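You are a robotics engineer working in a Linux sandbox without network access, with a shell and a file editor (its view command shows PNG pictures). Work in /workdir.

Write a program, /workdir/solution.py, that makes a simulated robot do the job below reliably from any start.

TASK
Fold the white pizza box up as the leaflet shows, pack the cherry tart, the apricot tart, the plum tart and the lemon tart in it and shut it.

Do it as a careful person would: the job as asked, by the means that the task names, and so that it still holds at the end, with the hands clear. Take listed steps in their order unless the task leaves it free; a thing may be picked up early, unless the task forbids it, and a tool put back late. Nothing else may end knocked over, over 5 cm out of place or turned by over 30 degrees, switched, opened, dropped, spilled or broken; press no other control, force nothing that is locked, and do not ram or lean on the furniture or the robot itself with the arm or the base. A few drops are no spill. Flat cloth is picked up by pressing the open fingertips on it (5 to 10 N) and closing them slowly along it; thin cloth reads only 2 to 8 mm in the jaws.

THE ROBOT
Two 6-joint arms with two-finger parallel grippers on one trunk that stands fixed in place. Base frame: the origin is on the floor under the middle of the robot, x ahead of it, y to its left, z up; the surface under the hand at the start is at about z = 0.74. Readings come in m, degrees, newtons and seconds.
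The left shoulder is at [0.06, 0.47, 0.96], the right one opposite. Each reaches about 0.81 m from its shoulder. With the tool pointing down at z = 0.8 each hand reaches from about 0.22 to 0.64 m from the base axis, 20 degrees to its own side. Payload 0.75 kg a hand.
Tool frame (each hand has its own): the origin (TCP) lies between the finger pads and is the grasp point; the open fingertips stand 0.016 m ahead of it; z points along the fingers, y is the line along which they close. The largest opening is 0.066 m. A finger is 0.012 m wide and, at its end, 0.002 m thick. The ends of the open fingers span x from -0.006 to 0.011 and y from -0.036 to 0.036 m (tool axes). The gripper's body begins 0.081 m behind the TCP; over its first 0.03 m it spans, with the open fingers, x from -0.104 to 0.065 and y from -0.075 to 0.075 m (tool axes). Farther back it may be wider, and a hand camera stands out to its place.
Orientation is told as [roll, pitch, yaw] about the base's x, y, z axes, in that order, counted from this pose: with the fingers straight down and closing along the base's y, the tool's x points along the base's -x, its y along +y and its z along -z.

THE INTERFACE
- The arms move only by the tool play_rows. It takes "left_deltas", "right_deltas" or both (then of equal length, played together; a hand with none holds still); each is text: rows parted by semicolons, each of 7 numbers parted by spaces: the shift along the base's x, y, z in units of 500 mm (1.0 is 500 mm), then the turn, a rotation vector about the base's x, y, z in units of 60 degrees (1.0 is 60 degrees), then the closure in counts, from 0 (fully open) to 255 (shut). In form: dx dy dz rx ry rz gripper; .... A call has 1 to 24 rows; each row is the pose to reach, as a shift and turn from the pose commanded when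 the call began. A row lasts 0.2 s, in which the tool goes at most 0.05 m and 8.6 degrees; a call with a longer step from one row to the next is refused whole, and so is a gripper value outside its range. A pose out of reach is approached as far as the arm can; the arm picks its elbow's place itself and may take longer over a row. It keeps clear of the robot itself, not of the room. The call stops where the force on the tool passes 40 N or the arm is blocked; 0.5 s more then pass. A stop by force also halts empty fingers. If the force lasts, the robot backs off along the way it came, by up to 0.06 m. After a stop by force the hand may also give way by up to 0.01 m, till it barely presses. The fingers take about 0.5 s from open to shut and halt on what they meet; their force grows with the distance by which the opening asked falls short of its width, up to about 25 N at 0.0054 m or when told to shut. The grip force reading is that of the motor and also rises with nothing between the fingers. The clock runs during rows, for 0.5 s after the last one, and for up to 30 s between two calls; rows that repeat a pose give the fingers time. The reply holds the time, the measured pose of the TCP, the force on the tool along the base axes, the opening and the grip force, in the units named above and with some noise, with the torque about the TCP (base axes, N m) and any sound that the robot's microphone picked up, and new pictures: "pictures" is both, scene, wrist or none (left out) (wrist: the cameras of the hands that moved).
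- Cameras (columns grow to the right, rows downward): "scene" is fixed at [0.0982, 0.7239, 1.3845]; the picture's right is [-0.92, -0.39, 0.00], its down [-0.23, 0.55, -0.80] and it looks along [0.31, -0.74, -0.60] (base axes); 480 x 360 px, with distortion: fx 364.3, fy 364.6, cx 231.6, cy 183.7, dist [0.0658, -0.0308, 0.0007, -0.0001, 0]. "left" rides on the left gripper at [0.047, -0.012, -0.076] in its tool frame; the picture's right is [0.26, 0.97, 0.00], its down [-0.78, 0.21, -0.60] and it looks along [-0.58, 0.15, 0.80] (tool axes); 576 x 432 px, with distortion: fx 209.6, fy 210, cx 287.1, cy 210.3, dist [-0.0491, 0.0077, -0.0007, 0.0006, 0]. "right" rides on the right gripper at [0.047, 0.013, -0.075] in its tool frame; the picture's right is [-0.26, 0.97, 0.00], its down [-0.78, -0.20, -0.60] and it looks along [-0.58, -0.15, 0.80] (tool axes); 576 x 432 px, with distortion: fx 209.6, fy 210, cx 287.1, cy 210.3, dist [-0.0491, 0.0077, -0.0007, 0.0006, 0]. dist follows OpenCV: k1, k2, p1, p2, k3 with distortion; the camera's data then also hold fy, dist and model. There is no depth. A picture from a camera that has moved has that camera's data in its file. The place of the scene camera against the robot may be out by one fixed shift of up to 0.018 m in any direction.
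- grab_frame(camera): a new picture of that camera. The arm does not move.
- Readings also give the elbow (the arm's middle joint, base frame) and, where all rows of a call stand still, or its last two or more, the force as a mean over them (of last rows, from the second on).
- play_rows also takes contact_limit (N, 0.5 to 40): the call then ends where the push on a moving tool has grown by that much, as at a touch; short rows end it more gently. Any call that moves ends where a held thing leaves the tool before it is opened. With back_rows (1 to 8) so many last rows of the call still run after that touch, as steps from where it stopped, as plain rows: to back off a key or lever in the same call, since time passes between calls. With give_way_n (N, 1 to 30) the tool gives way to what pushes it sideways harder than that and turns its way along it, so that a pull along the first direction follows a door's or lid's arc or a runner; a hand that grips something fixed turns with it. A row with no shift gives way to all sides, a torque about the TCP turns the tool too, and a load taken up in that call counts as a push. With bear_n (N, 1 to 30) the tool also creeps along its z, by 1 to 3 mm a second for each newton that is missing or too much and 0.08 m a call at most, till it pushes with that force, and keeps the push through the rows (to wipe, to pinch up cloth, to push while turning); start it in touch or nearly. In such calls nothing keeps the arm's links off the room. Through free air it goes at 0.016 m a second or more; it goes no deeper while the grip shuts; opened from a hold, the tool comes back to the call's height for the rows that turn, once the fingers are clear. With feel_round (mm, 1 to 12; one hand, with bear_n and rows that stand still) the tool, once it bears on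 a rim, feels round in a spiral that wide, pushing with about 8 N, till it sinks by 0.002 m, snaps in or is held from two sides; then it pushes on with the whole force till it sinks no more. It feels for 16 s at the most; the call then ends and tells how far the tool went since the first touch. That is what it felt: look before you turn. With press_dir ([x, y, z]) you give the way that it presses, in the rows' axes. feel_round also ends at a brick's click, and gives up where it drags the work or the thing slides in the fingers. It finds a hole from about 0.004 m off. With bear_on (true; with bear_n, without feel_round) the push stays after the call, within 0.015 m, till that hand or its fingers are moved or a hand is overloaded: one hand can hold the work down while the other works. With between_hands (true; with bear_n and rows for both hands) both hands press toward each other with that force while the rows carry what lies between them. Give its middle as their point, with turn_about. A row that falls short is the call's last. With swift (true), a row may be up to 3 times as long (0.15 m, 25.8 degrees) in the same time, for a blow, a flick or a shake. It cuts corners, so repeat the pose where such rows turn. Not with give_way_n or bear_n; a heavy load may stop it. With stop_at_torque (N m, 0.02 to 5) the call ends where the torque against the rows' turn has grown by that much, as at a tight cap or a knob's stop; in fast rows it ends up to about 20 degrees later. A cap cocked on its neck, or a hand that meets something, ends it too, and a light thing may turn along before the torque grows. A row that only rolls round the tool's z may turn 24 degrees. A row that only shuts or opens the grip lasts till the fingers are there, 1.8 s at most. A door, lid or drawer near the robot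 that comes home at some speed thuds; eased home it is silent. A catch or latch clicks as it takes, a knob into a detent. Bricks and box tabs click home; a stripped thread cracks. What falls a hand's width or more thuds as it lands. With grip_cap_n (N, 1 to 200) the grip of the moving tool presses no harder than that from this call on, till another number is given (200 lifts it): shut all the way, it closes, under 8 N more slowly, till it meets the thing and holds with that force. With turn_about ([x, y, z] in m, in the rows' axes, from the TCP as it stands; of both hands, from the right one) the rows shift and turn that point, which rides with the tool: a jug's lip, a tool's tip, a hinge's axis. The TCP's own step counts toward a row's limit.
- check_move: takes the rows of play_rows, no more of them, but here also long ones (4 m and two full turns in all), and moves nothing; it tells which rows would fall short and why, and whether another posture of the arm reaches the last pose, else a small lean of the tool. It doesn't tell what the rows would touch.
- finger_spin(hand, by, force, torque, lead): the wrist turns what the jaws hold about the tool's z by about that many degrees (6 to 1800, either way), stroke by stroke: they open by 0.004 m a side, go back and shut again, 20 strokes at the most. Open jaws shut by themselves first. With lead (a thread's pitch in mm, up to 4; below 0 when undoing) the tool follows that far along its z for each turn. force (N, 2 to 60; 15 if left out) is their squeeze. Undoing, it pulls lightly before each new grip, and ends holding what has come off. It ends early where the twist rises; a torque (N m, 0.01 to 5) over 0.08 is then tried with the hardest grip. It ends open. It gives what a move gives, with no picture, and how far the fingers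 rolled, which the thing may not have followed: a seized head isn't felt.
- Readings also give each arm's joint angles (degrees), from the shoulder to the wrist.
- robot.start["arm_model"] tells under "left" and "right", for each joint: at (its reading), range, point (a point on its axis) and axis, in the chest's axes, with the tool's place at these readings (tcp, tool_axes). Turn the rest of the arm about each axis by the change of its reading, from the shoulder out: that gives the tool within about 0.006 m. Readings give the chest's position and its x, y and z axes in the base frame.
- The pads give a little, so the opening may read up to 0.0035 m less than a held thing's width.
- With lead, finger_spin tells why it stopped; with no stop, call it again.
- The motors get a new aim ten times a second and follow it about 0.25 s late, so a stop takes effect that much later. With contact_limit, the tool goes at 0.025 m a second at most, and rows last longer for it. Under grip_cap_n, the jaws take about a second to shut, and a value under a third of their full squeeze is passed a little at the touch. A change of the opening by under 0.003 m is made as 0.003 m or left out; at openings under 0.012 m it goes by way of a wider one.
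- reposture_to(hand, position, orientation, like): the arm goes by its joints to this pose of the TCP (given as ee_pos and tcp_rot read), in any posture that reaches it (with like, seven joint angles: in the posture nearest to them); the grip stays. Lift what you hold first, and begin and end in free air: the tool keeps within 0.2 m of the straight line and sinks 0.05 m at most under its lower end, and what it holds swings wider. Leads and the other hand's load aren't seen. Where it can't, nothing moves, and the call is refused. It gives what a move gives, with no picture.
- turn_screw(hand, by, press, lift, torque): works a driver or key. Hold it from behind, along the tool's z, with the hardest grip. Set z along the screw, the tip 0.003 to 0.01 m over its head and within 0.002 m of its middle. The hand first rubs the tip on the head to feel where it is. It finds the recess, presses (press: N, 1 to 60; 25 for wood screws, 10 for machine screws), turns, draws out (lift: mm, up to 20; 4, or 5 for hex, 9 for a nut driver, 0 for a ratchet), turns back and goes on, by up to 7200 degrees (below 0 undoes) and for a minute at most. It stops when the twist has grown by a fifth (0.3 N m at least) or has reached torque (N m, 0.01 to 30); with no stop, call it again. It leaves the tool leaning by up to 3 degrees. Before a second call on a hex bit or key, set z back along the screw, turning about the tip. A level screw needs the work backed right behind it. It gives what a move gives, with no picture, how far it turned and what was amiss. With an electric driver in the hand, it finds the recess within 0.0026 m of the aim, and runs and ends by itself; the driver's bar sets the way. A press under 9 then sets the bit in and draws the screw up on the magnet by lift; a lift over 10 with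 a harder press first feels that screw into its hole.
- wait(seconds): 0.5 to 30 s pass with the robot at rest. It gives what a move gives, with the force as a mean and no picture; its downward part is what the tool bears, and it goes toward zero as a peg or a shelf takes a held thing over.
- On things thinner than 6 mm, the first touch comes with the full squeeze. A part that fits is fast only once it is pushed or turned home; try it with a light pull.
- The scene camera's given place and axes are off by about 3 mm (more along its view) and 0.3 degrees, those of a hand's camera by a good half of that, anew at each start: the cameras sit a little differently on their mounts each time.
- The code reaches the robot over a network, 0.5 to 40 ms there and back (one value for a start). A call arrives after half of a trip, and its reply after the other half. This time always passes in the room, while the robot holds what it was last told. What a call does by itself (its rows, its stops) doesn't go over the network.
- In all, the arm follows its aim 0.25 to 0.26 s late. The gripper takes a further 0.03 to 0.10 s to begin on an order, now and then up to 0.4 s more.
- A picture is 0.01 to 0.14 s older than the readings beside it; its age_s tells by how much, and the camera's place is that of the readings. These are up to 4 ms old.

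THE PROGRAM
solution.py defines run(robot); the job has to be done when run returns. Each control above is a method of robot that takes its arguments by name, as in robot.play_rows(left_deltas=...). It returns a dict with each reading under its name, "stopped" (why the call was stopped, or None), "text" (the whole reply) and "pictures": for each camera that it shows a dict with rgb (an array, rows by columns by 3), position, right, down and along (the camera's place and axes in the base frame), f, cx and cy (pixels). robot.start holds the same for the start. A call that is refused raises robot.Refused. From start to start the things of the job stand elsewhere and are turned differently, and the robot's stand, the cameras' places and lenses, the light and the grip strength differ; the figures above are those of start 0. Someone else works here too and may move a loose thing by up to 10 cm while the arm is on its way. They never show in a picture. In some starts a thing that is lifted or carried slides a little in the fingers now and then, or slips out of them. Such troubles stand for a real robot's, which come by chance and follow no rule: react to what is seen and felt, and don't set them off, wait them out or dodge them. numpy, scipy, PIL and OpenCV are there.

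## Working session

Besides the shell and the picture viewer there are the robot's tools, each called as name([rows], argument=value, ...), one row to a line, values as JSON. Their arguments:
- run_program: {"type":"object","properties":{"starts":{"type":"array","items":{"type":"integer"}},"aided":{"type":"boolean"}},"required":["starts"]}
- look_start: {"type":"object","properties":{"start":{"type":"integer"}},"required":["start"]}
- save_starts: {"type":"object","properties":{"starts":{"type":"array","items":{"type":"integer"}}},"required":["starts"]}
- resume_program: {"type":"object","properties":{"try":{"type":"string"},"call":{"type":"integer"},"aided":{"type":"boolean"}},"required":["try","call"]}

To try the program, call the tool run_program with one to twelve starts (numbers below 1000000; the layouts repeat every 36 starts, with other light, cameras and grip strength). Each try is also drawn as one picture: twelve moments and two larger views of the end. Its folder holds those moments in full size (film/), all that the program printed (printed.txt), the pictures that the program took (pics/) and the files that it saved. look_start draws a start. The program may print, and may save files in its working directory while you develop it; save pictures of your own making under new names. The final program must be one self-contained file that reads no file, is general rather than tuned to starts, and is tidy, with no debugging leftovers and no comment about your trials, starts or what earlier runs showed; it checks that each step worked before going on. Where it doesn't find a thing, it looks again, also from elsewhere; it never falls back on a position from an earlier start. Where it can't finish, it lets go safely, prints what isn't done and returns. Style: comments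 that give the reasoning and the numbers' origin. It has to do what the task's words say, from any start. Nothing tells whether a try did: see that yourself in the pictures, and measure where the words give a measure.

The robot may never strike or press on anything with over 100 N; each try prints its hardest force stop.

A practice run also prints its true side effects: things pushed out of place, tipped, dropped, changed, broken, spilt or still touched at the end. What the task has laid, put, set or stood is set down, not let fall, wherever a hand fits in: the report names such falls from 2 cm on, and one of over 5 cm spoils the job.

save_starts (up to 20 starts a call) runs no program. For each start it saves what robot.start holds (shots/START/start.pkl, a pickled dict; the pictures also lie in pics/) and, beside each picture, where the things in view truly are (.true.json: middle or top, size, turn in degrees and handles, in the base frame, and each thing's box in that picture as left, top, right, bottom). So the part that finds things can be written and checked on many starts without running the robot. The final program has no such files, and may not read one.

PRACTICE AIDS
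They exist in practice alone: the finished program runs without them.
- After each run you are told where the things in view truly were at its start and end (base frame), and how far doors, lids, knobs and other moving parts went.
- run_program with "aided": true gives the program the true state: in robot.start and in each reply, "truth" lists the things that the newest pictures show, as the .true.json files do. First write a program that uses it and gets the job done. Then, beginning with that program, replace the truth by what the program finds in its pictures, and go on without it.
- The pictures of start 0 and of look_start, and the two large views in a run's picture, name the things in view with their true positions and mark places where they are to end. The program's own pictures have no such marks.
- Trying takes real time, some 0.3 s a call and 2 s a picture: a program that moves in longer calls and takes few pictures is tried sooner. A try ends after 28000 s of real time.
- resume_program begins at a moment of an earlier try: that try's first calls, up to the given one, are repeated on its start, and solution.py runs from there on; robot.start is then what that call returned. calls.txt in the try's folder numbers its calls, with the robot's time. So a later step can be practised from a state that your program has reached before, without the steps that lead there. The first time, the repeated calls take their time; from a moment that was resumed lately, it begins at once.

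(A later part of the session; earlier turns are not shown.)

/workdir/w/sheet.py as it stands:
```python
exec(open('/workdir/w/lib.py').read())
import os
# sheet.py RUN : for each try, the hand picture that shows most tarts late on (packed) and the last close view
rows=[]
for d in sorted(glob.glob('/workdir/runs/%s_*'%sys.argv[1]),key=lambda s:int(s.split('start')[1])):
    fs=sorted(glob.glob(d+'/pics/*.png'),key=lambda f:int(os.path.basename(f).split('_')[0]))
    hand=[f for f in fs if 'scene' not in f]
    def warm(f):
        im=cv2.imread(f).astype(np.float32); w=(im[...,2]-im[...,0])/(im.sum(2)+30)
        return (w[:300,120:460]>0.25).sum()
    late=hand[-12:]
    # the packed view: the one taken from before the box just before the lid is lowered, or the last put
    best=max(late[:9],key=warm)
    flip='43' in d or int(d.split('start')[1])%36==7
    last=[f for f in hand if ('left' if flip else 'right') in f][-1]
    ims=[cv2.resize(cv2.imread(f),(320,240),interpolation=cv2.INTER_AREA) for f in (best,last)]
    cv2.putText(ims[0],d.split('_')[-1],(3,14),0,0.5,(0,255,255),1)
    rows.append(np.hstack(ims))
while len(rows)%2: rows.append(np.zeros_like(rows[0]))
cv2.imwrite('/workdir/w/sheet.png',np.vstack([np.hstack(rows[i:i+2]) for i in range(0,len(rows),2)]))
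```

run_program(starts=[48,49,50,51,52,53,54,55,56,57,58,59])

```text
start 48: the program ran to its end; ended at 1247 s after 744 calls; force stops 0; side effects: none; picture: runs/123_start48/film.png
truly, at the start (base frame, m): white pizza box middle [0.41, -0.096, 0.741], turned -6.0 degrees; cherry tart middle [0.405, 0.335, 0.751], turned 80.0 degrees; white pizza box inside top [0.41, -0.094, 0.743], turned -6.0 degrees; apricot tart middle [0.291, -0.424, 0.751], turned -165.0 degrees; plum tart middle [0.596, 0.324, 0.751], turned -14.0 degrees; lemon tart middle [0.373, -0.407, 0.751], turned 12.0 degrees; white pizza box left back ear middle [0.308, 0.036, 0.741], turned to 0.0 degrees (shut 90.0, open 0.0); white pizza box left lid wing middle [0.33, 0.153, 0.741], turned to 0.0 degrees (shut 90.0, open 0.0); white pizza box front wall middle [0.397, -0.216, 0.741], turned to -0.0 degrees (shut 90.0, open 0.0); white pizza box wall top middle [0.395, -0.243, 0.741], turned to -0.0 degrees (shut 90.0, open 0.0); white pizza box back wall middle [0.423, 0.024, 0.741], turned to -0.0 degrees (shut 90.0, open 0.0); white pizza box lid middle [0.435, 0.139, 0.741], turned to 0.0 degrees (shut 90.0, open 0.0); white pizza box inner wall middle [0.392, -0.27, 0.741], turned to 0.0 degrees (shut 90.0, open 0.0); white pizza box left front ear middle [0.282, -0.206, 0.741], turned to -0.0 degrees (shut 90.0, open 0.0); white pizza box left side middle [0.295, -0.084, 0.741], turned to 0.0 degrees (shut 90.0, open 0.0); white pizza box right front ear middle [0.512, -0.23, 0.741], turned to -0.0 degrees (shut 90.0, open 0.0)
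truly, at the end (base frame, m): white pizza box inside top [0.415, -0.038, 0.743], turned -2.0 degrees; white pizza box wall top middle [0.412, -0.134, 0.79], turned to 84.6 degrees (shut 90.0, open 0.0); white pizza box front wall middle [0.412, -0.137, 0.766], turned to 89.4 degrees (shut 90.0, open 0.0); white pizza box inner wall middle [0.412, -0.13, 0.767], turned to 94.5 degrees (shut 90.0, open 0.0); white pizza box back wall middle [0.418, 0.057, 0.766], turned to 87.5 degrees (shut 90.0, open 0.0)
truly, parts that move: white pizza box left back ear turns from 90 (shut) to 0 (open) degrees: 0 at the start, -7 to 162.3 on the way, 89.5 at the end; white pizza box left lid wing turns from 90 (shut) to 0 (open) degrees: 0 at the start, 0 to 159.5 on the way, 87.8 at the end; white pizza box front wall turns from 90 (shut) to 0 (open) degrees: -0 at the start, -0.3 to 90.5 on the way, 89.4 at the end; white pizza box wall top turns from 90 (shut) to 0 (open) degrees: -0 at the start, -0.7 to 108.7 on the way, 84.6 at the end; white pizza box back wall turns from 90 (shut) to 0 (open) degrees: -0 at the start, -0.3 to 90.5 on the way, 87.5 at the end; white pizza box lid turns from 90 (shut) to 0 (open) degrees: 0 at the start, -1.3 to 94.6 on the way, 94.6 at the end; white pizza box inner wall turns from 90 (shut) to 0 (open) degrees: 0 at the start, 0 to 108.8 on the way, 94.5 at the end; white pizza box left front ear turns from 90 (shut) to 0 (open) degrees: -0 at the start, -6.9 to 147.7 on the way, 89.6 at the end
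While placing the blank: the plum tart has been moved.
The box is folded, packed and shut.

start 49: the program ran to its end; ended at 1390 s after 828 calls; force stops 1, the hardest at 40 N; side effects: none; picture: runs/123_start49/film.png
truly, at the start (base frame, m): white pizza box middle [0.478, -0.02, 0.741], turned 18.0 degrees; cherry tart middle [0.337, 0.39, 0.751], turned 130.0 degrees; white pizza box inside top [0.477, -0.018, 0.743], turned 18.0 degrees; apricot tart middle [0.343, -0.406, 0.751], turned 6.0 degrees; plum tart middle [0.517, 0.395, 0.751], turned -109.0 degrees; lemon tart middle [0.419, -0.315, 0.751], turned -156.0 degrees; white pizza box left side middle [0.367, -0.055, 0.741], turned to 0.0 degrees (shut 90.0, open 0.0); white pizza box left front ear middle [0.405, -0.171, 0.741], turned to -0.0 degrees (shut 90.0, open 0.0); white pizza box left back ear middle [0.331, 0.06, 0.741], turned to 0.0 degrees (shut 90.0, open 0.0); white pizza box left lid wing middle [0.304, 0.177, 0.741], turned to 0.0 degrees (shut 90.0, open 0.0); white pizza box front wall middle [0.514, -0.135, 0.741], turned to -0.0 degrees (shut 90.0, open 0.0); white pizza box lid middle [0.406, 0.206, 0.741], turned to 0.0 degrees (shut 90.0, open 0.0); white pizza box back wall middle [0.441, 0.096, 0.741], turned to -0.0 degrees (shut 90.0, open 0.0); white pizza box wall top middle [0.522, -0.161, 0.741], turned to -0.0 degrees (shut 90.0, open 0.0); white pizza box inner wall middle [0.531, -0.187, 0.741], turned to 0.0 degrees (shut 90.0, open 0.0); white pizza box lid flap middle [0.373, 0.311, 0.741], turned to 0.0 degrees (shut 90.0, open 0.0)
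truly, at the end (base frame, m): white pizza box inside top [0.417, -0.036, 0.743], turned -2.0 degrees; white pizza box wall top middle [0.414, -0.131, 0.79], turned to 83.1 degrees (shut 90.0, open 0.0); white pizza box front wall middle [0.414, -0.135, 0.766], turned to 89.4 degrees (shut 90.0, open 0.0); white pizza box inner wall middle [0.415, -0.128, 0.767], turned to 96.1 degrees (shut 90.0, open 0.0)
truly, parts that move: white pizza box left side turns from 90 (shut) to 0 (open) degrees: 0 at the start, 0 to 141.5 on the way, 89.6 at the end; white pizza box left front ear turns from 90 (shut) to 0 (open) degrees: -0 at the start, -8.8 to 149.9 on the way, 89.6 at the end; white pizza box left back ear turns from 90 (shut) to 0 (open) degrees: 0 at the start, -8.9 to 164.5 on the way, 89.4 at the end; white pizza box left lid wing turns from 90 (shut) to 0 (open) degrees: 0 at the start, 0 to 162.3 on the way, 88.7 at the end; white pizza box front wall turns from 90 (shut) to 0 (open) degrees: -0 at the start, -0.2 to 89.9 on the way, 89.4 at the end; white pizza box lid turns from 90 (shut) to 0 (open) degrees: 0 at the start, -1.4 to 94.4 on the way, 94.4 at the end; white pizza box back wall turns from 90 (shut) to 0 (open) degrees: -0 at the start, -0.8 to 90.5 on the way, 87.6 at the end; white pizza box wall top turns from 90 (shut) to 0 (open) degrees: -0 at the start, -0.3 to 107 on the way, 83.1 at the end
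While bending the flap: stopped in row 4 (left hand): the force on the tool passed its limit at 40 N (the readings are from after the stop); the commanded pose is now the measured one.
While folding the lid's flap: the box has slid from its station.
The box is folded, packed and shut.

start 50: the program ran to its end; ended at 1249 s after 762 calls; force stops 0; side effects: none; picture: runs/123_start50/film.png
truly, at the start (base frame, m): white pizza box middle [0.38, -0.098, 0.741], turned 9.0 degrees; cherry tart middle [0.341, 0.334, 0.751], turned -112.0 degrees; white pizza box inside top [0.38, -0.096, 0.743], turned 9.0 degrees; apricot tart middle [0.334, -0.409, 0.751], turned 45.0 degrees; plum tart middle [0.495, 0.304, 0.751], turned -120.0 degrees; lemon tart middle [0.455, -0.398, 0.751], turned -22.0 degrees; white pizza box lid middle [0.343, 0.135, 0.741], turned to 0.0 degrees (shut 90.0, open 0.0); white pizza box back wall middle [0.361, 0.021, 0.741], turned to -0.0 degrees (shut 90.0, open 0.0); white pizza box left lid wing middle [0.238, 0.122, 0.741], turned to 0.0 degrees (shut 90.0, open 0.0); white pizza box right lid wing middle [0.447, 0.155, 0.741], turned to 0.0 degrees (shut 90.0, open 0.0); white pizza box left back ear middle [0.247, 0.003, 0.741], turned to 0.0 degrees (shut 90.0, open 0.0); white pizza box lid flap middle [0.325, 0.245, 0.741], turned to 0.0 degrees (shut 90.0, open 0.0); white pizza box right back ear middle [0.475, 0.039, 0.741], turned to 0.0 degrees (shut 90.0, open 0.0); white pizza box left side middle [0.266, -0.116, 0.741], turned to 0.0 degrees (shut 90.0, open 0.0); white pizza box left front ear middle [0.285, -0.237, 0.741], turned to -0.0 degrees (shut 90.0, open 0.0); white pizza box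 front wall middle [0.399, -0.217, 0.741], turned to -0.0 degrees (shut 90.0, open 0.0)
truly, at the end (base frame, m): white pizza box inside top [0.405, -0.046, 0.743], turned -4.0 degrees; white pizza box wall top middle [0.399, -0.141, 0.79], turned to 86.6 degrees (shut 90.0, open 0.0); white pizza box front wall middle [0.399, -0.144, 0.766], turned to 89.4 degrees (shut 90.0, open 0.0); white pizza box inner wall middle [0.399, -0.137, 0.766], turned to 92.5 degrees (shut 90.0, open 0.0)
truly, parts that move: white pizza box lid turns from 90 (shut) to 0 (open) degrees: 0 at the start, -1.3 to 94.5 on the way, 94.5 at the end; white pizza box back wall turns from 90 (shut) to 0 (open) degrees: -0 at the start, -0.4 to 90.5 on the way, 87.5 at the end; white pizza box left lid wing turns from 90 (shut) to 0 (open) degrees: 0 at the start, 0 to 161.5 on the way, 87.8 at the end; white pizza box right lid wing turns from 90 (shut) to 0 (open) degrees: 0 at the start, 0 to 162.5 on the way, 88.6 at the end; white pizza box left back ear turns from 90 (shut) to 0 (open) degrees: 0 at the start, -8.2 to 164.8 on the way, 89.6 at the end; white pizza box lid flap turns from 90 (shut) to 0 (open) degrees: 0 at the start, 0 to 106.3 on the way, 85.1 at the end; white pizza box right back ear turns from 90 (shut) to 0 (open) degrees: 0 at the start, -7.9 to 168.8 on the way, 89.6 at the end; white pizza box left side turns from 90 (shut) to 0 (open) degrees: 0 at the start, 0 to 140.7 on the way, 89.6 at the end
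While placing the blank: the lemon tart has been moved.
While folding the lid's wings: the box has slid from its station.
The box is folded, packed and shut.

start 51: the program ran to its end; ended at 1257 s after 739 calls; force stops 2, the hardest at 40 N; side effects: none; picture: runs/123_start51/film.png
truly, at the start (base frame, m): white pizza box middle [0.462, 0.102, 0.741], turned 8.0 degrees; cherry tart middle [0.431, 0.541, 0.751], turned -93.0 degrees; white pizza box inside top [0.462, 0.104, 0.743], turned 8.0 degrees; apricot tart middle [0.498, -0.236, 0.751], turned -40.0 degrees; plum tart middle [0.614, 0.501, 0.751], turned 6.0 degrees; lemon tart middle [0.607, -0.351, 0.751], turned 52.0 degrees; white pizza box left front ear middle [0.364, -0.035, 0.741], turned to -0.0 degrees (shut 90.0, open 0.0); white pizza box lid middle [0.43, 0.336, 0.741], turned to 0.0 degrees (shut 90.0, open 0.0); white pizza box left lid wing middle [0.325, 0.325, 0.741], turned to 0.0 degrees (shut 90.0, open 0.0); white pizza box left side middle [0.348, 0.086, 0.741], turned to 0.0 degrees (shut 90.0, open 0.0); white pizza box lid flap middle [0.415, 0.446, 0.741], turned to 0.0 degrees (shut 90.0, open 0.0); white pizza box right lid wing middle [0.534, 0.354, 0.741], turned to 0.0 degrees (shut 90.0, open 0.0); white pizza box back wall middle [0.446, 0.222, 0.741], turned to -0.0 degrees (shut 90.0, open 0.0); white pizza box wall top middle [0.482, -0.045, 0.741], turned to -0.0 degrees (shut 90.0, open 0.0); white pizza box front wall middle [0.479, -0.018, 0.741], turned to -0.0 degrees (shut 90.0, open 0.0); white pizza box inner wall middle [0.486, -0.071, 0.741], turned to 0.0 degrees (shut 90.0, open 0.0)
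truly, at the end (base frame, m): white pizza box inside top [0.41, -0.043, 0.743], turned -4.0 degrees; white pizza box wall top middle [0.404, -0.138, 0.79], turned to 84.5 degrees (shut 90.0, open 0.0); white pizza box front wall middle [0.404, -0.141, 0.766], turned to 89.4 degrees (shut 90.0, open 0.0); white pizza box inner wall middle [0.404, -0.134, 0.767], turned to 94.6 degrees (shut 90.0, open 0.0)
truly, parts that move: white pizza box left front ear turns from 90 (shut) to 0 (open) degrees: -0 at the start, -8.1 to 144.8 on the way, 89.6 at the end; white pizza box lid turns from 90 (shut) to 0 (open) degrees: 0 at the start, -1.3 to 94.6 on the way, 94.6 at the end; white pizza box left lid wing turns from 90 (shut) to 0 (open) degrees: 0 at the start, 0 to 160 on the way, 87.8 at the end; white pizza box left side turns from 90 (shut) to 0 (open) degrees: 0 at the start, 0 to 140.7 on the way, 89.6 at the end; white pizza box lid flap turns from 90 (shut) to 0 (open) degrees: 0 at the start, 0 to 106.1 on the way, 85.1 at the end; white pizza box right lid wing turns from 90 (shut) to 0 (open) degrees: 0 at the start, 0 to 160.8 on the way, 88 at the end; white pizza box back wall turns from 90 (shut) to 0 (open) degrees: -0 at the start, -0.6 to 90.5 on the way, 87.5 at the end; white pizza box wall top turns from 90 (shut) to 0 (open) degrees: -0 at the start, -0.4 to 106.5 on the way, 84.5 at the end
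While bending the side-: stopped in row 5 (right hand): the force on the tool passed its limit at 40 N (the readings are from after the stop); the commanded pose is now the measured one.
While folding the lid's wings: the box has slid from its station.
While bending the wing-: stopped in row 5 (left hand): the force on the tool passed its limit at 40 N (the readings are from after the stop); the commanded pose is now the measured one.
The box is folded, packed and shut.

start 52: the program ran to its end; ended at 173 s after 158 calls; force stops 0; side effects: none; picture: runs/123_start52/film.png
truly, at the start (base frame, m): white pizza box middle [0.331, -0.021, 0.741], turned 5.0 degrees; cherry tart middle [0.284, 0.434, 0.751], turned 54.0 degrees; white pizza box inside top [0.331, -0.019, 0.743], turned 5.0 degrees; apricot tart middle [0.412, -0.323, 0.751], turned 23.0 degrees; plum tart middle [0.503, 0.345, 0.751], turned 16.0 degrees; lemon tart middle [0.311, -0.349, 0.751], turned 172.0 degrees; white pizza box front wall middle [0.342, -0.141, 0.741], turned to -0.0 degrees (shut 90.0, open 0.0); white pizza box wall top middle [0.344, -0.169, 0.741], turned to -0.0 degrees (shut 90.0, open 0.0); white pizza box inner wall middle [0.347, -0.195, 0.741], turned to 0.0 degrees (shut 90.0, open 0.0); white pizza box left front ear middle [0.227, -0.153, 0.741], turned to -0.0 degrees (shut 90.0, open 0.0); white pizza box right front ear middle [0.457, -0.133, 0.741], turned to -0.0 degrees (shut 90.0, open 0.0); white pizza box left side middle [0.216, -0.031, 0.741], turned to 0.0 degrees (shut 90.0, open 0.0); white pizza box lid middle [0.311, 0.214, 0.741], turned to 0.0 degrees (shut 90.0, open 0.0); white pizza box back wall middle [0.321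, 0.099, 0.741], turned to -0.0 degrees (shut 90.0, open 0.0); white pizza box right side middle [0.447, -0.011, 0.741], turned to 0.0 degrees (shut 90.0, open 0.0); white pizza box left lid wing middle [0.205, 0.208, 0.741], turned to 0.0 degrees (shut 90.0, open 0.0)
truly, at the end (base frame, m): white pizza box middle [0.331, -0.021, 0.741], turned 5.0 degrees; cherry tart middle [0.284, 0.434, 0.751], turned 54.0 degrees; white pizza box inside top [0.331, -0.019, 0.743], turned 5.0 degrees; apricot tart middle [0.412, -0.323, 0.751], turned 23.0 degrees; plum tart middle [0.503, 0.345, 0.751], turned 16.0 degrees; lemon tart middle [0.311, -0.349, 0.751], turned 172.0 degrees; white pizza box lid flap middle [0.301, 0.325, 0.741], turned to 0.0 degrees (shut 90.0, open 0.0); white pizza box right lid wing middle [0.416, 0.227, 0.741], turned to 0.0 degrees (shut 90.0, open 0.0); white pizza box inner wall middle [0.347, -0.195, 0.741], turned to 0.0 degrees (shut 90.0, open 0.0); white pizza box lid middle [0.311, 0.214, 0.741], turned to 0.0 degrees (shut 90.0, open 0.0); white pizza box wall top middle [0.344, -0.169, 0.741], turned to -0.0 degrees (shut 90.0, open 0.0); white pizza box right front ear middle [0.457, -0.133, 0.741], turned to -0.0 degrees (shut 90.0, open 0.0); white pizza box front wall middle [0.342, -0.141, 0.741], turned to -0.0 degrees (shut 90.0, open 0.0); white pizza box left lid wing middle [0.205, 0.208, 0.741], turned to 0.0 degrees (shut 90.0, open 0.0); white pizza box right back ear middle [0.436, 0.109, 0.741], turned to 0.0 degrees (shut 90.0, open 0.0); white pizza box left front ear middle [0.227, -0.153, 0.741], turned to -0.0 degrees (shut 90.0, open 0.0)
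truly, parts that move: white pizza box front wall turns from 90 (shut) to 0 (open) degrees: -0 at the start, -0 to -0 on the way, -0 at the end; white pizza box wall top turns from 90 (shut) to 0 (open) degrees: -0 at the start, -0 to -0 on the way, -0 at the end; white pizza box inner wall turns from 90 (shut) to 0 (open) degrees: 0 at the start, 0 to 0 on the way, 0 at the end; white pizza box left front ear turns from 90 (shut) to 0 (open) degrees: -0 at the start, -0 to -0 on the way, -0 at the end; white pizza box right front ear turns from 90 (shut) to 0 (open) degrees: -0 at the start, -0 to -0 on the way, -0 at the end; white pizza box left side turns from 90 (shut) to 0 (open) degrees: 0 at the start, 0 to 0 on the way, 0 at the end; white pizza box lid turns from 90 (shut) to 0 (open) degrees: 0 at the start, 0 to 0 on the way, 0 at the end; white pizza box back wall turns from 90 (shut) to 0 (open) degrees: -0 at the start, -0 to -0 on the way, -0 at the end
While learning how the arms stand: the box is not where it was.
While learning how the arms stand: the box is not in sight.
While learning how the arms stand: the box is not in sight.
While learning how the arms stand: the box is not in sight.
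While learning how the arms stand: the box is not in sight.
While learning how the arms stand: the box is not in sight.
While learning how the arms stand: the box is not in sight.
While learning how the arms stand: the box is not in sight.
While learning how the arms stand: the box is not in sight.
While learning how the arms stand: the box is not in sight.
Not done: learning how the arms stand, placing the blank, raising the sides, folding the back ears in, folding the front ears in, folding and locking the front wall, folding the lid's wings, folding the lid's flap, setting the back ears square, raising the back wall and the lid, packing the cherry tart, packing the apricot tart, packing the plum tart, packing the lemon tart, shutting the lid.

start 53: the program ran to its end; ended at 1200 s after 703 calls; force stops 0; side effects: none; picture: runs/123_start53/film.png
truly, at the start (base frame, m): white pizza box middle [0.372, -0.104, 0.741], turned -12.0 degrees; cherry tart middle [0.541, 0.301, 0.751], turned 111.0 degrees; white pizza box inside top [0.372, -0.103, 0.743], turned -12.0 degrees; apricot tart middle [0.298, -0.385, 0.751], turned 17.0 degrees; plum tart middle [0.218, 0.31, 0.751], turned 177.0 degrees; lemon tart middle [0.55, -0.266, 0.751], turned 175.0 degrees; white pizza box left lid wing middle [0.319, 0.152, 0.741], turned to 0.0 degrees (shut 90.0, open 0.0); white pizza box lid middle [0.422, 0.127, 0.741], turned to 0.0 degrees (shut 90.0, open 0.0); white pizza box left back ear middle [0.285, 0.037, 0.741], turned to 0.0 degrees (shut 90.0, open 0.0); white pizza box back wall middle [0.397, 0.014, 0.741], turned to -0.0 degrees (shut 90.0, open 0.0); white pizza box front wall middle [0.346, -0.223, 0.741], turned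 to -0.0 degrees (shut 90.0, open 0.0); white pizza box wall top middle [0.341, -0.249, 0.741], turned to -0.0 degrees (shut 90.0, open 0.0); white pizza box lid flap middle [0.445, 0.235, 0.741], turned to 0.0 degrees (shut 90.0, open 0.0); white pizza box left front ear middle [0.233, -0.2, 0.741], turned to -0.0 degrees (shut 90.0, open 0.0); white pizza box left side middle [0.259, -0.08, 0.741], turned to 0.0 degrees (shut 90.0, open 0.0); white pizza box inner wall middle [0.335, -0.276, 0.741], turned to 0.0 degrees (shut 90.0, open 0.0)
truly, at the end (base frame, m): white pizza box inside top [0.422, -0.047, 0.743], turned -3.0 degrees; white pizza box wall top middle [0.416, -0.142, 0.79], turned to 84.7 degrees (shut 90.0, open 0.0); white pizza box front wall middle [0.416, -0.146, 0.766], turned to 89.4 degrees (shut 90.0, open 0.0); white pizza box inner wall middle [0.416, -0.139, 0.767], turned to 94.5 degrees (shut 90.0, open 0.0)
truly, parts that move: white pizza box left lid wing turns from 90 (shut) to 0 (open) degrees: 0 at the start, 0 to 160 on the way, 87.8 at the end; white pizza box lid turns from 90 (shut) to 0 (open) degrees: 0 at the start, -1.4 to 94.6 on the way, 94.6 at the end; white pizza box left back ear turns from 90 (shut) to 0 (open) degrees: 0 at the start, -9.3 to 168.1 on the way, 89.4 at the end; white pizza box back wall turns from 90 (shut) to 0 (open) degrees: -0 at the start, -0.7 to 90.5 on the way, 87.5 at the end; white pizza box front wall turns from 90 (shut) to 0 (open) degrees: -0 at the start, -0.2 to 89.9 on the way, 89.4 at the end; white pizza box wall top turns from 90 (shut) to 0 (open) degrees: -0 at the start, -0.4 to 107.7 on the way, 84.7 at the end; white pizza box lid flap turns from 90 (shut) to 0 (open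) degrees: 0 at the start, 0 to 106.8 on the way, 85 at the end; white pizza box left front ear turns from 90 (shut) to 0 (open) degrees: -0 at the start, -9.2 to 150.5 on the way, 89.6 at the end
The box is folded, packed and shut.

start 54: the program ran to its end; ended at 1175 s after 685 calls; force stops 0; side effects: none; picture: runs/123_start54/film.png
truly, at the start (base frame, m): white pizza box middle [0.378, 0.066, 0.741], turned -1.0 degrees; cherry tart middle [0.446, 0.526, 0.751], turned -41.0 degrees; white pizza box inside top [0.378, 0.068, 0.743], turned -1.0 degrees; apricot tart middle [0.429, -0.252, 0.751], turned 35.0 degrees; plum tart middle [0.613, 0.407, 0.751], turned 104.0 degrees; lemon tart middle [0.452, -0.405, 0.751], turned -103.0 degrees; white pizza box lid middle [0.382, 0.302, 0.741], turned to 0.0 degrees (shut 90.0, open 0.0); white pizza box right lid wing middle [0.488, 0.304, 0.741], turned to 0.0 degrees (shut 90.0, open 0.0); white pizza box lid flap middle [0.384, 0.413, 0.741], turned to 0.0 degrees (shut 90.0, open 0.0); white pizza box left front ear middle [0.26, -0.054, 0.741], turned to -0.0 degrees (shut 90.0, open 0.0); white pizza box front wall middle [0.376, -0.055, 0.741], turned to -0.0 degrees (shut 90.0, open 0.0); white pizza box wall top middle [0.375, -0.082, 0.741], turned to -0.0 degrees (shut 90.0, open 0.0); white pizza box back wall middle [0.38, 0.187, 0.741], turned to -0.0 degrees (shut 90.0, open 0.0); white pizza box inner wall middle [0.375, -0.109, 0.741], turned to 0.0 degrees (shut 90.0, open 0.0); white pizza box right back ear middle [0.495, 0.184, 0.741], turned to 0.0 degrees (shut 90.0, open 0.0); white pizza box left lid wing middle [0.276, 0.307, 0.741], turned to 0.0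 degrees (shut 90.0, open 0.0)
truly, at the end (base frame, m): white pizza box inside top [0.413, -0.037, 0.743], turned -4.0 degrees; white pizza box wall top middle [0.407, -0.132, 0.79], turned to 84.6 degrees (shut 90.0, open 0.0); white pizza box front wall middle [0.407, -0.135, 0.766], turned to 89.4 degrees (shut 90.0, open 0.0); white pizza box inner wall middle [0.407, -0.128, 0.767], turned to 94.7 degrees (shut 90.0, open 0.0)
truly, parts that move: white pizza box lid turns from 90 (shut) to 0 (open) degrees: 0 at the start, -1.4 to 94.4 on the way, 94.4 at the end; white pizza box right lid wing turns from 90 (shut) to 0 (open) degrees: 0 at the start, 0 to 160.7 on the way, 87.8 at the end; white pizza box lid flap turns from 90 (shut) to 0 (open) degrees: 0 at the start, 0 to 107.8 on the way, 85.2 at the end; white pizza box left front ear turns from 90 (shut) to 0 (open) degrees: -0 at the start, -8.1 to 148.2 on the way, 89.6 at the end; white pizza box front wall turns from 90 (shut) to 0 (open) degrees: -0 at the start, -0.2 to 89.9 on the way, 89.4 at the end; white pizza box wall top turns from 90 (shut) to 0 (open) degrees: -0 at the start, -0.5 to 108.2 on the way, 84.6 at the end; white pizza box back wall turns from 90 (shut) to 0 (open) degrees: -0 at the start, -0.3 to 90.5 on the way, 87.7 at the end; white pizza box inner wall turns from 90 (shut) to 0 (open) degrees: 0 at the start, 0 to 109.2 on the way, 94.7 at the end
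The box is folded, packed and shut.

start 55: the program ran to its end; ended at 1299 s after 761 calls; force stops 0; side effects: none; picture: runs/123_start55/film.png
truly, at the start (base frame, m): white pizza box middle [0.434, -0.038, 0.741], turned -7.0 degrees; cherry tart middle [0.334, 0.377, 0.751], turned -48.0 degrees; white pizza box inside top [0.434, -0.036, 0.743], turned -7.0 degrees; apricot tart middle [0.408, -0.364, 0.751], turned -104.0 degrees; plum tart middle [0.538, 0.384, 0.751], turned -39.0 degrees; lemon tart middle [0.49, -0.32, 0.751], turned 179.0 degrees; white pizza box left lid wing middle [0.359, 0.213, 0.741], turned to 0.0 degrees (shut 90.0, open 0.0); white pizza box left front ear middle [0.304, -0.145, 0.741], turned to -0.0 degrees (shut 90.0, open 0.0); white pizza box lid middle [0.464, 0.196, 0.741], turned to 0.0 degrees (shut 90.0, open 0.0); white pizza box left side middle [0.319, -0.024, 0.741], turned to 0.0 degrees (shut 90.0, open 0.0); white pizza box front wall middle [0.419, -0.158, 0.741], turned to -0.0 degrees (shut 90.0, open 0.0); white pizza box left back ear middle [0.335, 0.096, 0.741], turned to 0.0 degrees (shut 90.0, open 0.0); white pizza box wall top middle [0.416, -0.185, 0.741], turned to -0.0 degrees (shut 90.0, open 0.0); white pizza box back wall middle [0.449, 0.082, 0.741], turned to -0.0 degrees (shut 90.0, open 0.0); white pizza box inner wall middle [0.412, -0.212, 0.741], turned to 0.0 degrees (shut 90.0, open 0.0); white pizza box lid flap middle [0.477, 0.307, 0.741], turned to 0.0 degrees (shut 90.0, open 0.0)
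truly, at the end (base frame, m): white pizza box inside top [0.419, -0.036, 0.743], turned -2.0 degrees; white pizza box wall top middle [0.416, -0.131, 0.79], turned to 84.8 degrees (shut 90.0, open 0.0); white pizza box front wall middle [0.416, -0.134, 0.766], turned to 89.4 degrees (shut 90.0, open 0.0); white pizza box inner wall middle [0.416, -0.127, 0.767], turned to 94.3 degrees (shut 90.0, open 0.0); white pizza box back wall middle [0.421, 0.06, 0.766], turned to 87.5 degrees (shut 90.0, open 0.0)
truly, parts that move: white pizza box left lid wing turns from 90 (shut) to 0 (open) degrees: 0 at the start, 0 to 161.3 on the way, 87.8 at the end; white pizza box left front ear turns from 90 (shut) to 0 (open) degrees: -0 at the start, -6.8 to 146.4 on the way, 89.6 at the end; white pizza box lid turns from 90 (shut) to 0 (open) degrees: 0 at the start, -1.3 to 94.6 on the way, 94.6 at the end; white pizza box left side turns from 90 (shut) to 0 (open) degrees: 0 at the start, 0 to 139.9 on the way, 89.6 at the end; white pizza box front wall turns from 90 (shut) to 0 (open) degrees: -0 at the start, -0.2 to 89.9 on the way, 89.4 at the end; white pizza box left back ear turns from 90 (shut) to 0 (open) degrees: 0 at the start, -6.9 to 166.5 on the way, 89.4 at the end; white pizza box wall top turns from 90 (shut) to 0 (open) degrees: -0 at the start, -0.5 to 106.2 on the way, 84.8 at the end; white pizza box back wall turns from 90 (shut) to 0 (open) degrees: -0 at the start, -0.2 to 90.5 on the way, 87.5 at the end
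While raising the sides: the box has slid from its station.
The box is folded, packed and shut.

start 56: the program ran to its end; ended at 1310 s after 755 calls; force stops 0; side effects: none; picture: runs/123_start56/film.png
truly, at the start (base frame, m): white pizza box middle [0.375, 0.028, 0.741], turned 32.0 degrees; cherry tart middle [0.385, 0.393, 0.751], turned -178.0 degrees; white pizza box inside top [0.374, 0.029, 0.743], turned 32.0 degrees; apricot tart middle [0.443, -0.255, 0.751], turned -21.0 degrees; plum tart middle [0.433, 0.31, 0.751], turned -84.0 degrees; lemon tart middle [0.274, -0.356, 0.751], turned -7.0 degrees; white pizza box left front ear middle [0.341, -0.137, 0.741], turned to -0.0 degrees (shut 90.0, open 0.0); white pizza box right back ear middle [0.409, 0.191, 0.741], turned to 0.0 degrees (shut 90.0, open 0.0); white pizza box right lid wing middle [0.338, 0.287, 0.741], turned to 0.0 degrees (shut 90.0, open 0.0); white pizza box back wall middle [0.311, 0.13, 0.741], turned to -0.0 degrees (shut 90.0, open 0.0); white pizza box lid middle [0.25, 0.228, 0.741], turned to -0.0 degrees (shut 90.0, open 0.0); white pizza box left side middle [0.276, -0.033, 0.741], turned to 0.0 degrees (shut 90.0, open 0.0); white pizza box front wall middle [0.438, -0.075, 0.741], turned to -0.0 degrees (shut 90.0, open 0.0); white pizza box wall top middle [0.453, -0.098, 0.741], turned to -0.0 degrees (shut 90.0, open 0.0); white pizza box inner wall middle [0.467, -0.121, 0.741], turned to 0.0 degrees (shut 90.0, open 0.0); white pizza box right side middle [0.473, 0.089, 0.741], turned to 0.0 degrees (shut 90.0, open 0.0)
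truly, at the end (base frame, m): white pizza box inside top [0.422, -0.041, 0.743], turned 1.0 degrees; white pizza box wall top middle [0.423, -0.136, 0.79], turned to 83.6 degrees (shut 90.0, open 0.0); white pizza box front wall middle [0.423, -0.139, 0.766], turned to 89.4 degrees (shut 90.0, open 0.0); white pizza box inner wall middle [0.423, -0.132, 0.767], turned to 95.5 degrees (shut 90.0, open 0.0)
truly, parts that move: white pizza box left front ear turns from 90 (shut) to 0 (open) degrees: -0 at the start, -7.2 to 148.9 on the way, 89.6 at the end; white pizza box right back ear turns from 90 (shut) to 0 (open) degrees: 0 at the start, -6.7 to 168.4 on the way, 89.4 at the end; white pizza box right lid wing turns from 90 (shut) to 0 (open) degrees: 0 at the start, 0 to 161.5 on the way, 87.8 at the end; white pizza box back wall turns from 90 (shut) to 0 (open) degrees: -0 at the start, -0.5 to 90.5 on the way, 87.8 at the end; white pizza box lid turns from 90 (shut) to 0 (open) degrees: -0 at the start, -1.4 to 94.2 on the way, 94.2 at the end; white pizza box left side turns from 90 (shut) to 0 (open) degrees: 0 at the start, 0 to 140.2 on the way, 89.5 at the end; white pizza box front wall turns from 90 (shut) to 0 (open) degrees: -0 at the start, -0.2 to 89.9 on the way, 89.4 at the end; white pizza box wall top turns from 90 (shut) to 0 (open) degrees: -0 at the start, -0.4 to 106.8 on the way, 83.6 at the end
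While packing the plum tart: the plum tart has been moved.
The box is folded, packed and shut.

start 57: the program ran to its end; ended at 1272 s after 760 calls; force stops 2, the hardest at 40 N; side effects: none; picture: runs/123_start57/film.png
truly, at the start (base frame, m): white pizza box middle [0.434, -0.171, 0.741], turned 23.0 degrees; cherry tart middle [0.39, 0.402, 0.751], turned -170.0 degrees; white pizza box inside top [0.433, -0.169, 0.743], turned 23.0 degrees; apricot tart middle [0.405, -0.471, 0.751], turned 91.0 degrees; plum tart middle [0.326, 0.291, 0.751], turned -99.0 degrees; lemon tart middle [0.582, -0.445, 0.751], turned 114.0 degrees; white pizza box lid middle [0.341, 0.046, 0.741], turned to -0.0 degrees (shut 90.0, open 0.0); white pizza box lid flap middle [0.298, 0.149, 0.741], turned to 0.0 degrees (shut 90.0, open 0.0); white pizza box right lid wing middle [0.437, 0.091, 0.741], turned to 0.0 degrees (shut 90.0, open 0.0); white pizza box left lid wing middle [0.243, 0.008, 0.741], turned to 0.0 degrees (shut 90.0, open 0.0); white pizza box left side middle [0.328, -0.216, 0.741], turned to 0.0 degrees (shut 90.0, open 0.0); white pizza box back wall middle [0.387, -0.06, 0.741], turned to -0.0 degrees (shut 90.0, open 0.0); white pizza box left front ear middle [0.376, -0.329, 0.741], turned to -0.0 degrees (shut 90.0, open 0.0); white pizza box front wall middle [0.481, -0.282, 0.741], turned to -0.0 degrees (shut 90.0, open 0.0); white pizza box right back ear middle [0.493, -0.015, 0.741], turned to 0.0 degrees (shut 90.0, open 0.0); white pizza box wall top middle [0.492, -0.307, 0.741], turned to -0.0 degrees (shut 90.0, open 0.0)
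truly, at the end (base frame, m): white pizza box inside top [0.415, -0.04, 0.743], turned -2.0 degrees; white pizza box wall top middle [0.411, -0.135, 0.79], turned to 84.2 degrees (shut 90.0, open 0.0); white pizza box front wall middle [0.411, -0.138, 0.766], turned to 89.4 degrees (shut 90.0, open 0.0); white pizza box inner wall middle [0.411, -0.131, 0.767], turned to 95.0 degrees (shut 90.0, open 0.0); white pizza box back wall middle [0.419, 0.056, 0.766], turned to 87.5 degrees (shut 90.0, open 0.0)
truly, parts that move: white pizza box lid turns from 90 (shut) to 0 (open) degrees: -0 at the start, -1.4 to 94.6 on the way, 94.6 at the end; white pizza box lid flap turns from 90 (shut) to 0 (open) degrees: 0 at the start, 0 to 106.9 on the way, 85.1 at the end; white pizza box right lid wing turns from 90 (shut) to 0 (open) degrees: 0 at the start, 0 to 157.6 on the way, 87.8 at the end; white pizza box left lid wing turns from 90 (shut) to 0 (open) degrees: 0 at the start, 0 to 158.4 on the way, 87.8 at the end; white pizza box left side turns from 90 (shut) to 0 (open) degrees: 0 at the start, 0 to 141.5 on the way, 89.6 at the end; white pizza box back wall turns from 90 (shut) to 0 (open) degrees: -0 at the start, -2.5 to 90.5 on the way, 87.5 at the end; white pizza box left front ear turns from 90 (shut) to 0 (open) degrees: -0 at the start, -9.1 to 145.3 on the way, 89.6 at the end; white pizza box front wall turns from 90 (shut) to 0 (open) degrees: -0 at the start, -0.2 to 91.2 on the way, 89.4 at the end
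While folding the back ears in: stopped in row 9 (left hand): the force on the tool passed its limit at 40 N (the readings are from after the stop); the commanded pose is now the measured one.
While bending the wing+: the wing+ is not between the fingers.
While bending the wing+: stopped in row 3 (left hand): the force on the tool passed its limit at 40 N (the readings are from after the stop); the commanded pose is now the measured one.
The box is folded, packed and shut.

start 58: the program ran to its end; ended at 1243 s after 732 calls; force stops 0; side effects: none; picture: runs/123_start58/film.png
truly, at the start (base frame, m): white pizza box middle [0.433, -0.052, 0.741], turned 6.0 degrees; cherry tart middle [0.504, 0.412, 0.751], turned 147.0 degrees; white pizza box inside top [0.433, -0.05, 0.743], turned 6.0 degrees; apricot tart middle [0.319, -0.343, 0.751], turned 64.0 degrees; plum tart middle [0.359, 0.401, 0.751], turned -90.0 degrees; lemon tart middle [0.466, -0.283, 0.751], turned 17.0 degrees; white pizza box left front ear middle [0.332, -0.186, 0.741], turned to -0.0 degrees (shut 90.0, open 0.0); white pizza box left lid wing middle [0.302, 0.175, 0.741], turned to 0.0 degrees (shut 90.0, open 0.0); white pizza box left side middle [0.318, -0.064, 0.741], turned to 0.0 degrees (shut 90.0, open 0.0); white pizza box lid middle [0.408, 0.183, 0.741], turned to 0.0 degrees (shut 90.0, open 0.0); white pizza box left back ear middle [0.305, 0.055, 0.741], turned to 0.0 degrees (shut 90.0, open 0.0); white pizza box front wall middle [0.446, -0.172, 0.741], turned to -0.0 degrees (shut 90.0, open 0.0); white pizza box wall top middle [0.449, -0.199, 0.741], turned to -0.0 degrees (shut 90.0, open 0.0); white pizza box back wall middle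 [0.42, 0.068, 0.741], turned to -0.0 degrees (shut 90.0, open 0.0); white pizza box inner wall middle [0.452, -0.226, 0.741], turned to 0.0 degrees (shut 90.0, open 0.0); white pizza box lid flap middle [0.395, 0.294, 0.741], turned to 0.0 degrees (shut 90.0, open 0.0)
truly, at the end (base frame, m): white pizza box inside top [0.422, -0.035, 0.743], turned -1.0 degrees; white pizza box wall top middle [0.421, -0.131, 0.79], turned to 85.4 degrees (shut 90.0, open 0.0); white pizza box front wall middle [0.421, -0.134, 0.766], turned to 89.4 degrees (shut 90.0, open 0.0); white pizza box inner wall middle [0.421, -0.127, 0.766], turned to 93.8 degrees (shut 90.0, open 0.0); white pizza box back wall middle [0.423, 0.06, 0.766], turned to 87.5 degrees (shut 90.0, open 0.0)
truly, parts that move: white pizza box left front ear turns from 90 (shut) to 0 (open) degrees: -0 at the start, -9 to 147.6 on the way, 89.6 at the end; white pizza box left lid wing turns from 90 (shut) to 0 (open) degrees: 0 at the start, 0 to 160.7 on the way, 87.8 at the end; white pizza box left side turns from 90 (shut) to 0 (open) degrees: 0 at the start, 0 to 141.5 on the way, 89.6 at the end; white pizza box lid turns from 90 (shut) to 0 (open) degrees: 0 at the start, -3.9 to 94.6 on the way, 94.6 at the end; white pizza box left back ear turns from 90 (shut) to 0 (open) degrees: 0 at the start, -9.1 to 166.2 on the way, 89.6 at the end; white pizza box front wall turns from 90 (shut) to 0 (open) degrees: -0 at the start, -0.2 to 89.9 on the way, 89.4 at the end; white pizza box wall top turns from 90 (shut) to 0 (open) degrees: -0 at the start, -0.7 to 106.3 on the way, 85.4 at the end; white pizza box back wall turns from 90 (shut) to 0 (open) degrees: -0 at the start, -2.1 to 90.5 on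 the way, 87.5 at the end
While folding the lid's wings: the box is not where it was.
The box is folded, packed and shut.

start 59: the program ran to its end; ended at 1431 s after 833 calls; force stops 1, the hardest at 40 N; side effects: none; picture: runs/123_start59/film.png
truly, at the start (base frame, m): white pizza box middle [0.378, -0.105, 0.741], turned 21.0 degrees; cherry tart middle [0.233, 0.311, 0.751], turned 131.0 degrees; white pizza box inside top [0.378, -0.104, 0.743], turned 21.0 degrees; apricot tart middle [0.341, -0.454, 0.751], turned -116.0 degrees; plum tart middle [0.34, 0.315, 0.751], turned -159.0 degrees; lemon tart middle [0.573, -0.438, 0.751], turned 83.0 degrees; white pizza box back wall middle [0.336, 0.008, 0.741], turned to -0.0 degrees (shut 90.0, open 0.0); white pizza box right back ear middle [0.444, 0.048, 0.741], turned to 0.0 degrees (shut 90.0, open 0.0); white pizza box lid middle [0.296, 0.116, 0.741], turned to 0.0 degrees (shut 90.0, open 0.0); white pizza box left front ear middle [0.313, -0.26, 0.741], turned to -0.0 degrees (shut 90.0, open 0.0); white pizza box right lid wing middle [0.394, 0.156, 0.741], turned to 0.0 degrees (shut 90.0, open 0.0); white pizza box front wall middle [0.421, -0.218, 0.741], turned to -0.0 degrees (shut 90.0, open 0.0); white pizza box wall top middle [0.43, -0.244, 0.741], turned to -0.0 degrees (shut 90.0, open 0.0); white pizza box left back ear middle [0.228, -0.033, 0.741], turned to 0.0 degrees (shut 90.0, open 0.0); white pizza box inner wall middle [0.44, -0.269, 0.741], turned to 0.0 degrees (shut 90.0, open 0.0); white pizza box left side middle [0.27, -0.146, 0.741], turned to 0.0 degrees (shut 90.0, open 0.0)
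truly, at the end (base frame, m): white pizza box inside top [0.413, -0.045, 0.743], turned -1.0 degrees; white pizza box wall top middle [0.412, -0.14, 0.79], turned to 84.8 degrees (shut 90.0, open 0.0); white pizza box front wall middle [0.412, -0.144, 0.766], turned to 89.4 degrees (shut 90.0, open 0.0); white pizza box inner wall middle [0.412, -0.137, 0.767], turned to 94.4 degrees (shut 90.0, open 0.0)
truly, parts that move: white pizza box back wall turns from 90 (shut) to 0 (open) degrees: -0 at the start, -0.2 to 90.5 on the way, 87.5 at the end; white pizza box right back ear turns from 90 (shut) to 0 (open) degrees: 0 at the start, -7 to 168.8 on the way, 89.6 at the end; white pizza box lid turns from 90 (shut) to 0 (open) degrees: 0 at the start, -1.3 to 94.6 on the way, 94.6 at the end; white pizza box left front ear turns from 90 (shut) to 0 (open) degrees: -0 at the start, -7.4 to 147.6 on the way, 89.6 at the end; white pizza box right lid wing turns from 90 (shut) to 0 (open) degrees: 0 at the start, 0 to 162.5 on the way, 88.6 at the end; white pizza box front wall turns from 90 (shut) to 0 (open) degrees: -0 at the start, -0.2 to 90.6 on the way, 89.4 at the end; white pizza box wall top turns from 90 (shut) to 0 (open) degrees: -0 at the start, -0.3 to 107.4 on the way, 84.8 at the end; white pizza box left back ear turns from 90 (shut) to 0 (open) degrees: 0 at the start, -7.5 to 165.7 on the way, 89.6 at the end
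While bending the wing+: stopped in row 2 (left hand): the force on the tool passed its limit at 40 N (the readings are from after the stop); the commanded pose is now the measured one.
While folding the lid's wings: the box has slid from its station.
The box is folded, packed and shut.
```

```bash
cd /workdir && python3 w/sheet.py 123; ls runs/123_start52 runs/123_start52/pics | head -60; head -30 runs/123_start52/calls.txt | cut -c1-200
```

```text
runs/123_start52:
calls.txt
film
film.png
pics
printed.txt
solution.py

runs/123_start52/pics:
000_left.json
000_left.png
000_right.json
000_right.png
000_scene.json
000_scene.png
001_scene.json
001_scene.png
007_scene.json
007_scene.png
008_left.json
008_left.png
009_right.json
009_right.png
018_scene.json
018_scene.png
019_left.json
019_left.png
020_right.json
020_right.png
026_scene.json
026_scene.png
027_left.json
027_left.png
028_right.json
028_right.png
036_scene.json
036_scene.png
037_left.json
037_left.png
038_right.json
038_right.png
044_scene.json
044_scene.png
045_left.json
045_left.png
046_right.json
046_right.png
054_scene.json
054_scene.png
055_left.json
055_left.png
056_right.json
056_right.png
062_scene.json
062_scene.png
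063_left.json
063_left.png
064_right.json
064_right.png
072_scene.json
1 3.2 s grab_frame
2 4.9 s reposture_to
3 6.0 s play_rows
4 7.5 s reposture_to
5 8.6 s play_rows
6 8.6 s grab_frame
7 8.6 s grab_frame
8 8.7 s grab_frame
9 14.5 s play_rows
10 16.7 s play_rows
11 17.8 s reposture_to
12 18.9 s play_rows
13 20.1 s reposture_to
14 21.2 s play_rows
15 21.2 s grab_frame
16 21.2 s grab_frame
17 21.3 s grab_frame
18 24.2 s reposture_to
19 25.3 s play_rows
20 26.3 s reposture_to
21 27.4 s play_rows
22 27.4 s grab_frame
23 27.5 s grab_frame
24 27.5 s grab_frame
25 31.5 s play_rows
26 33.6 s play_rows
27 34.6 s reposture_to
28 35.7 s play_rows
29 36.7 s reposture_to
30 37.8 s play_rows
```

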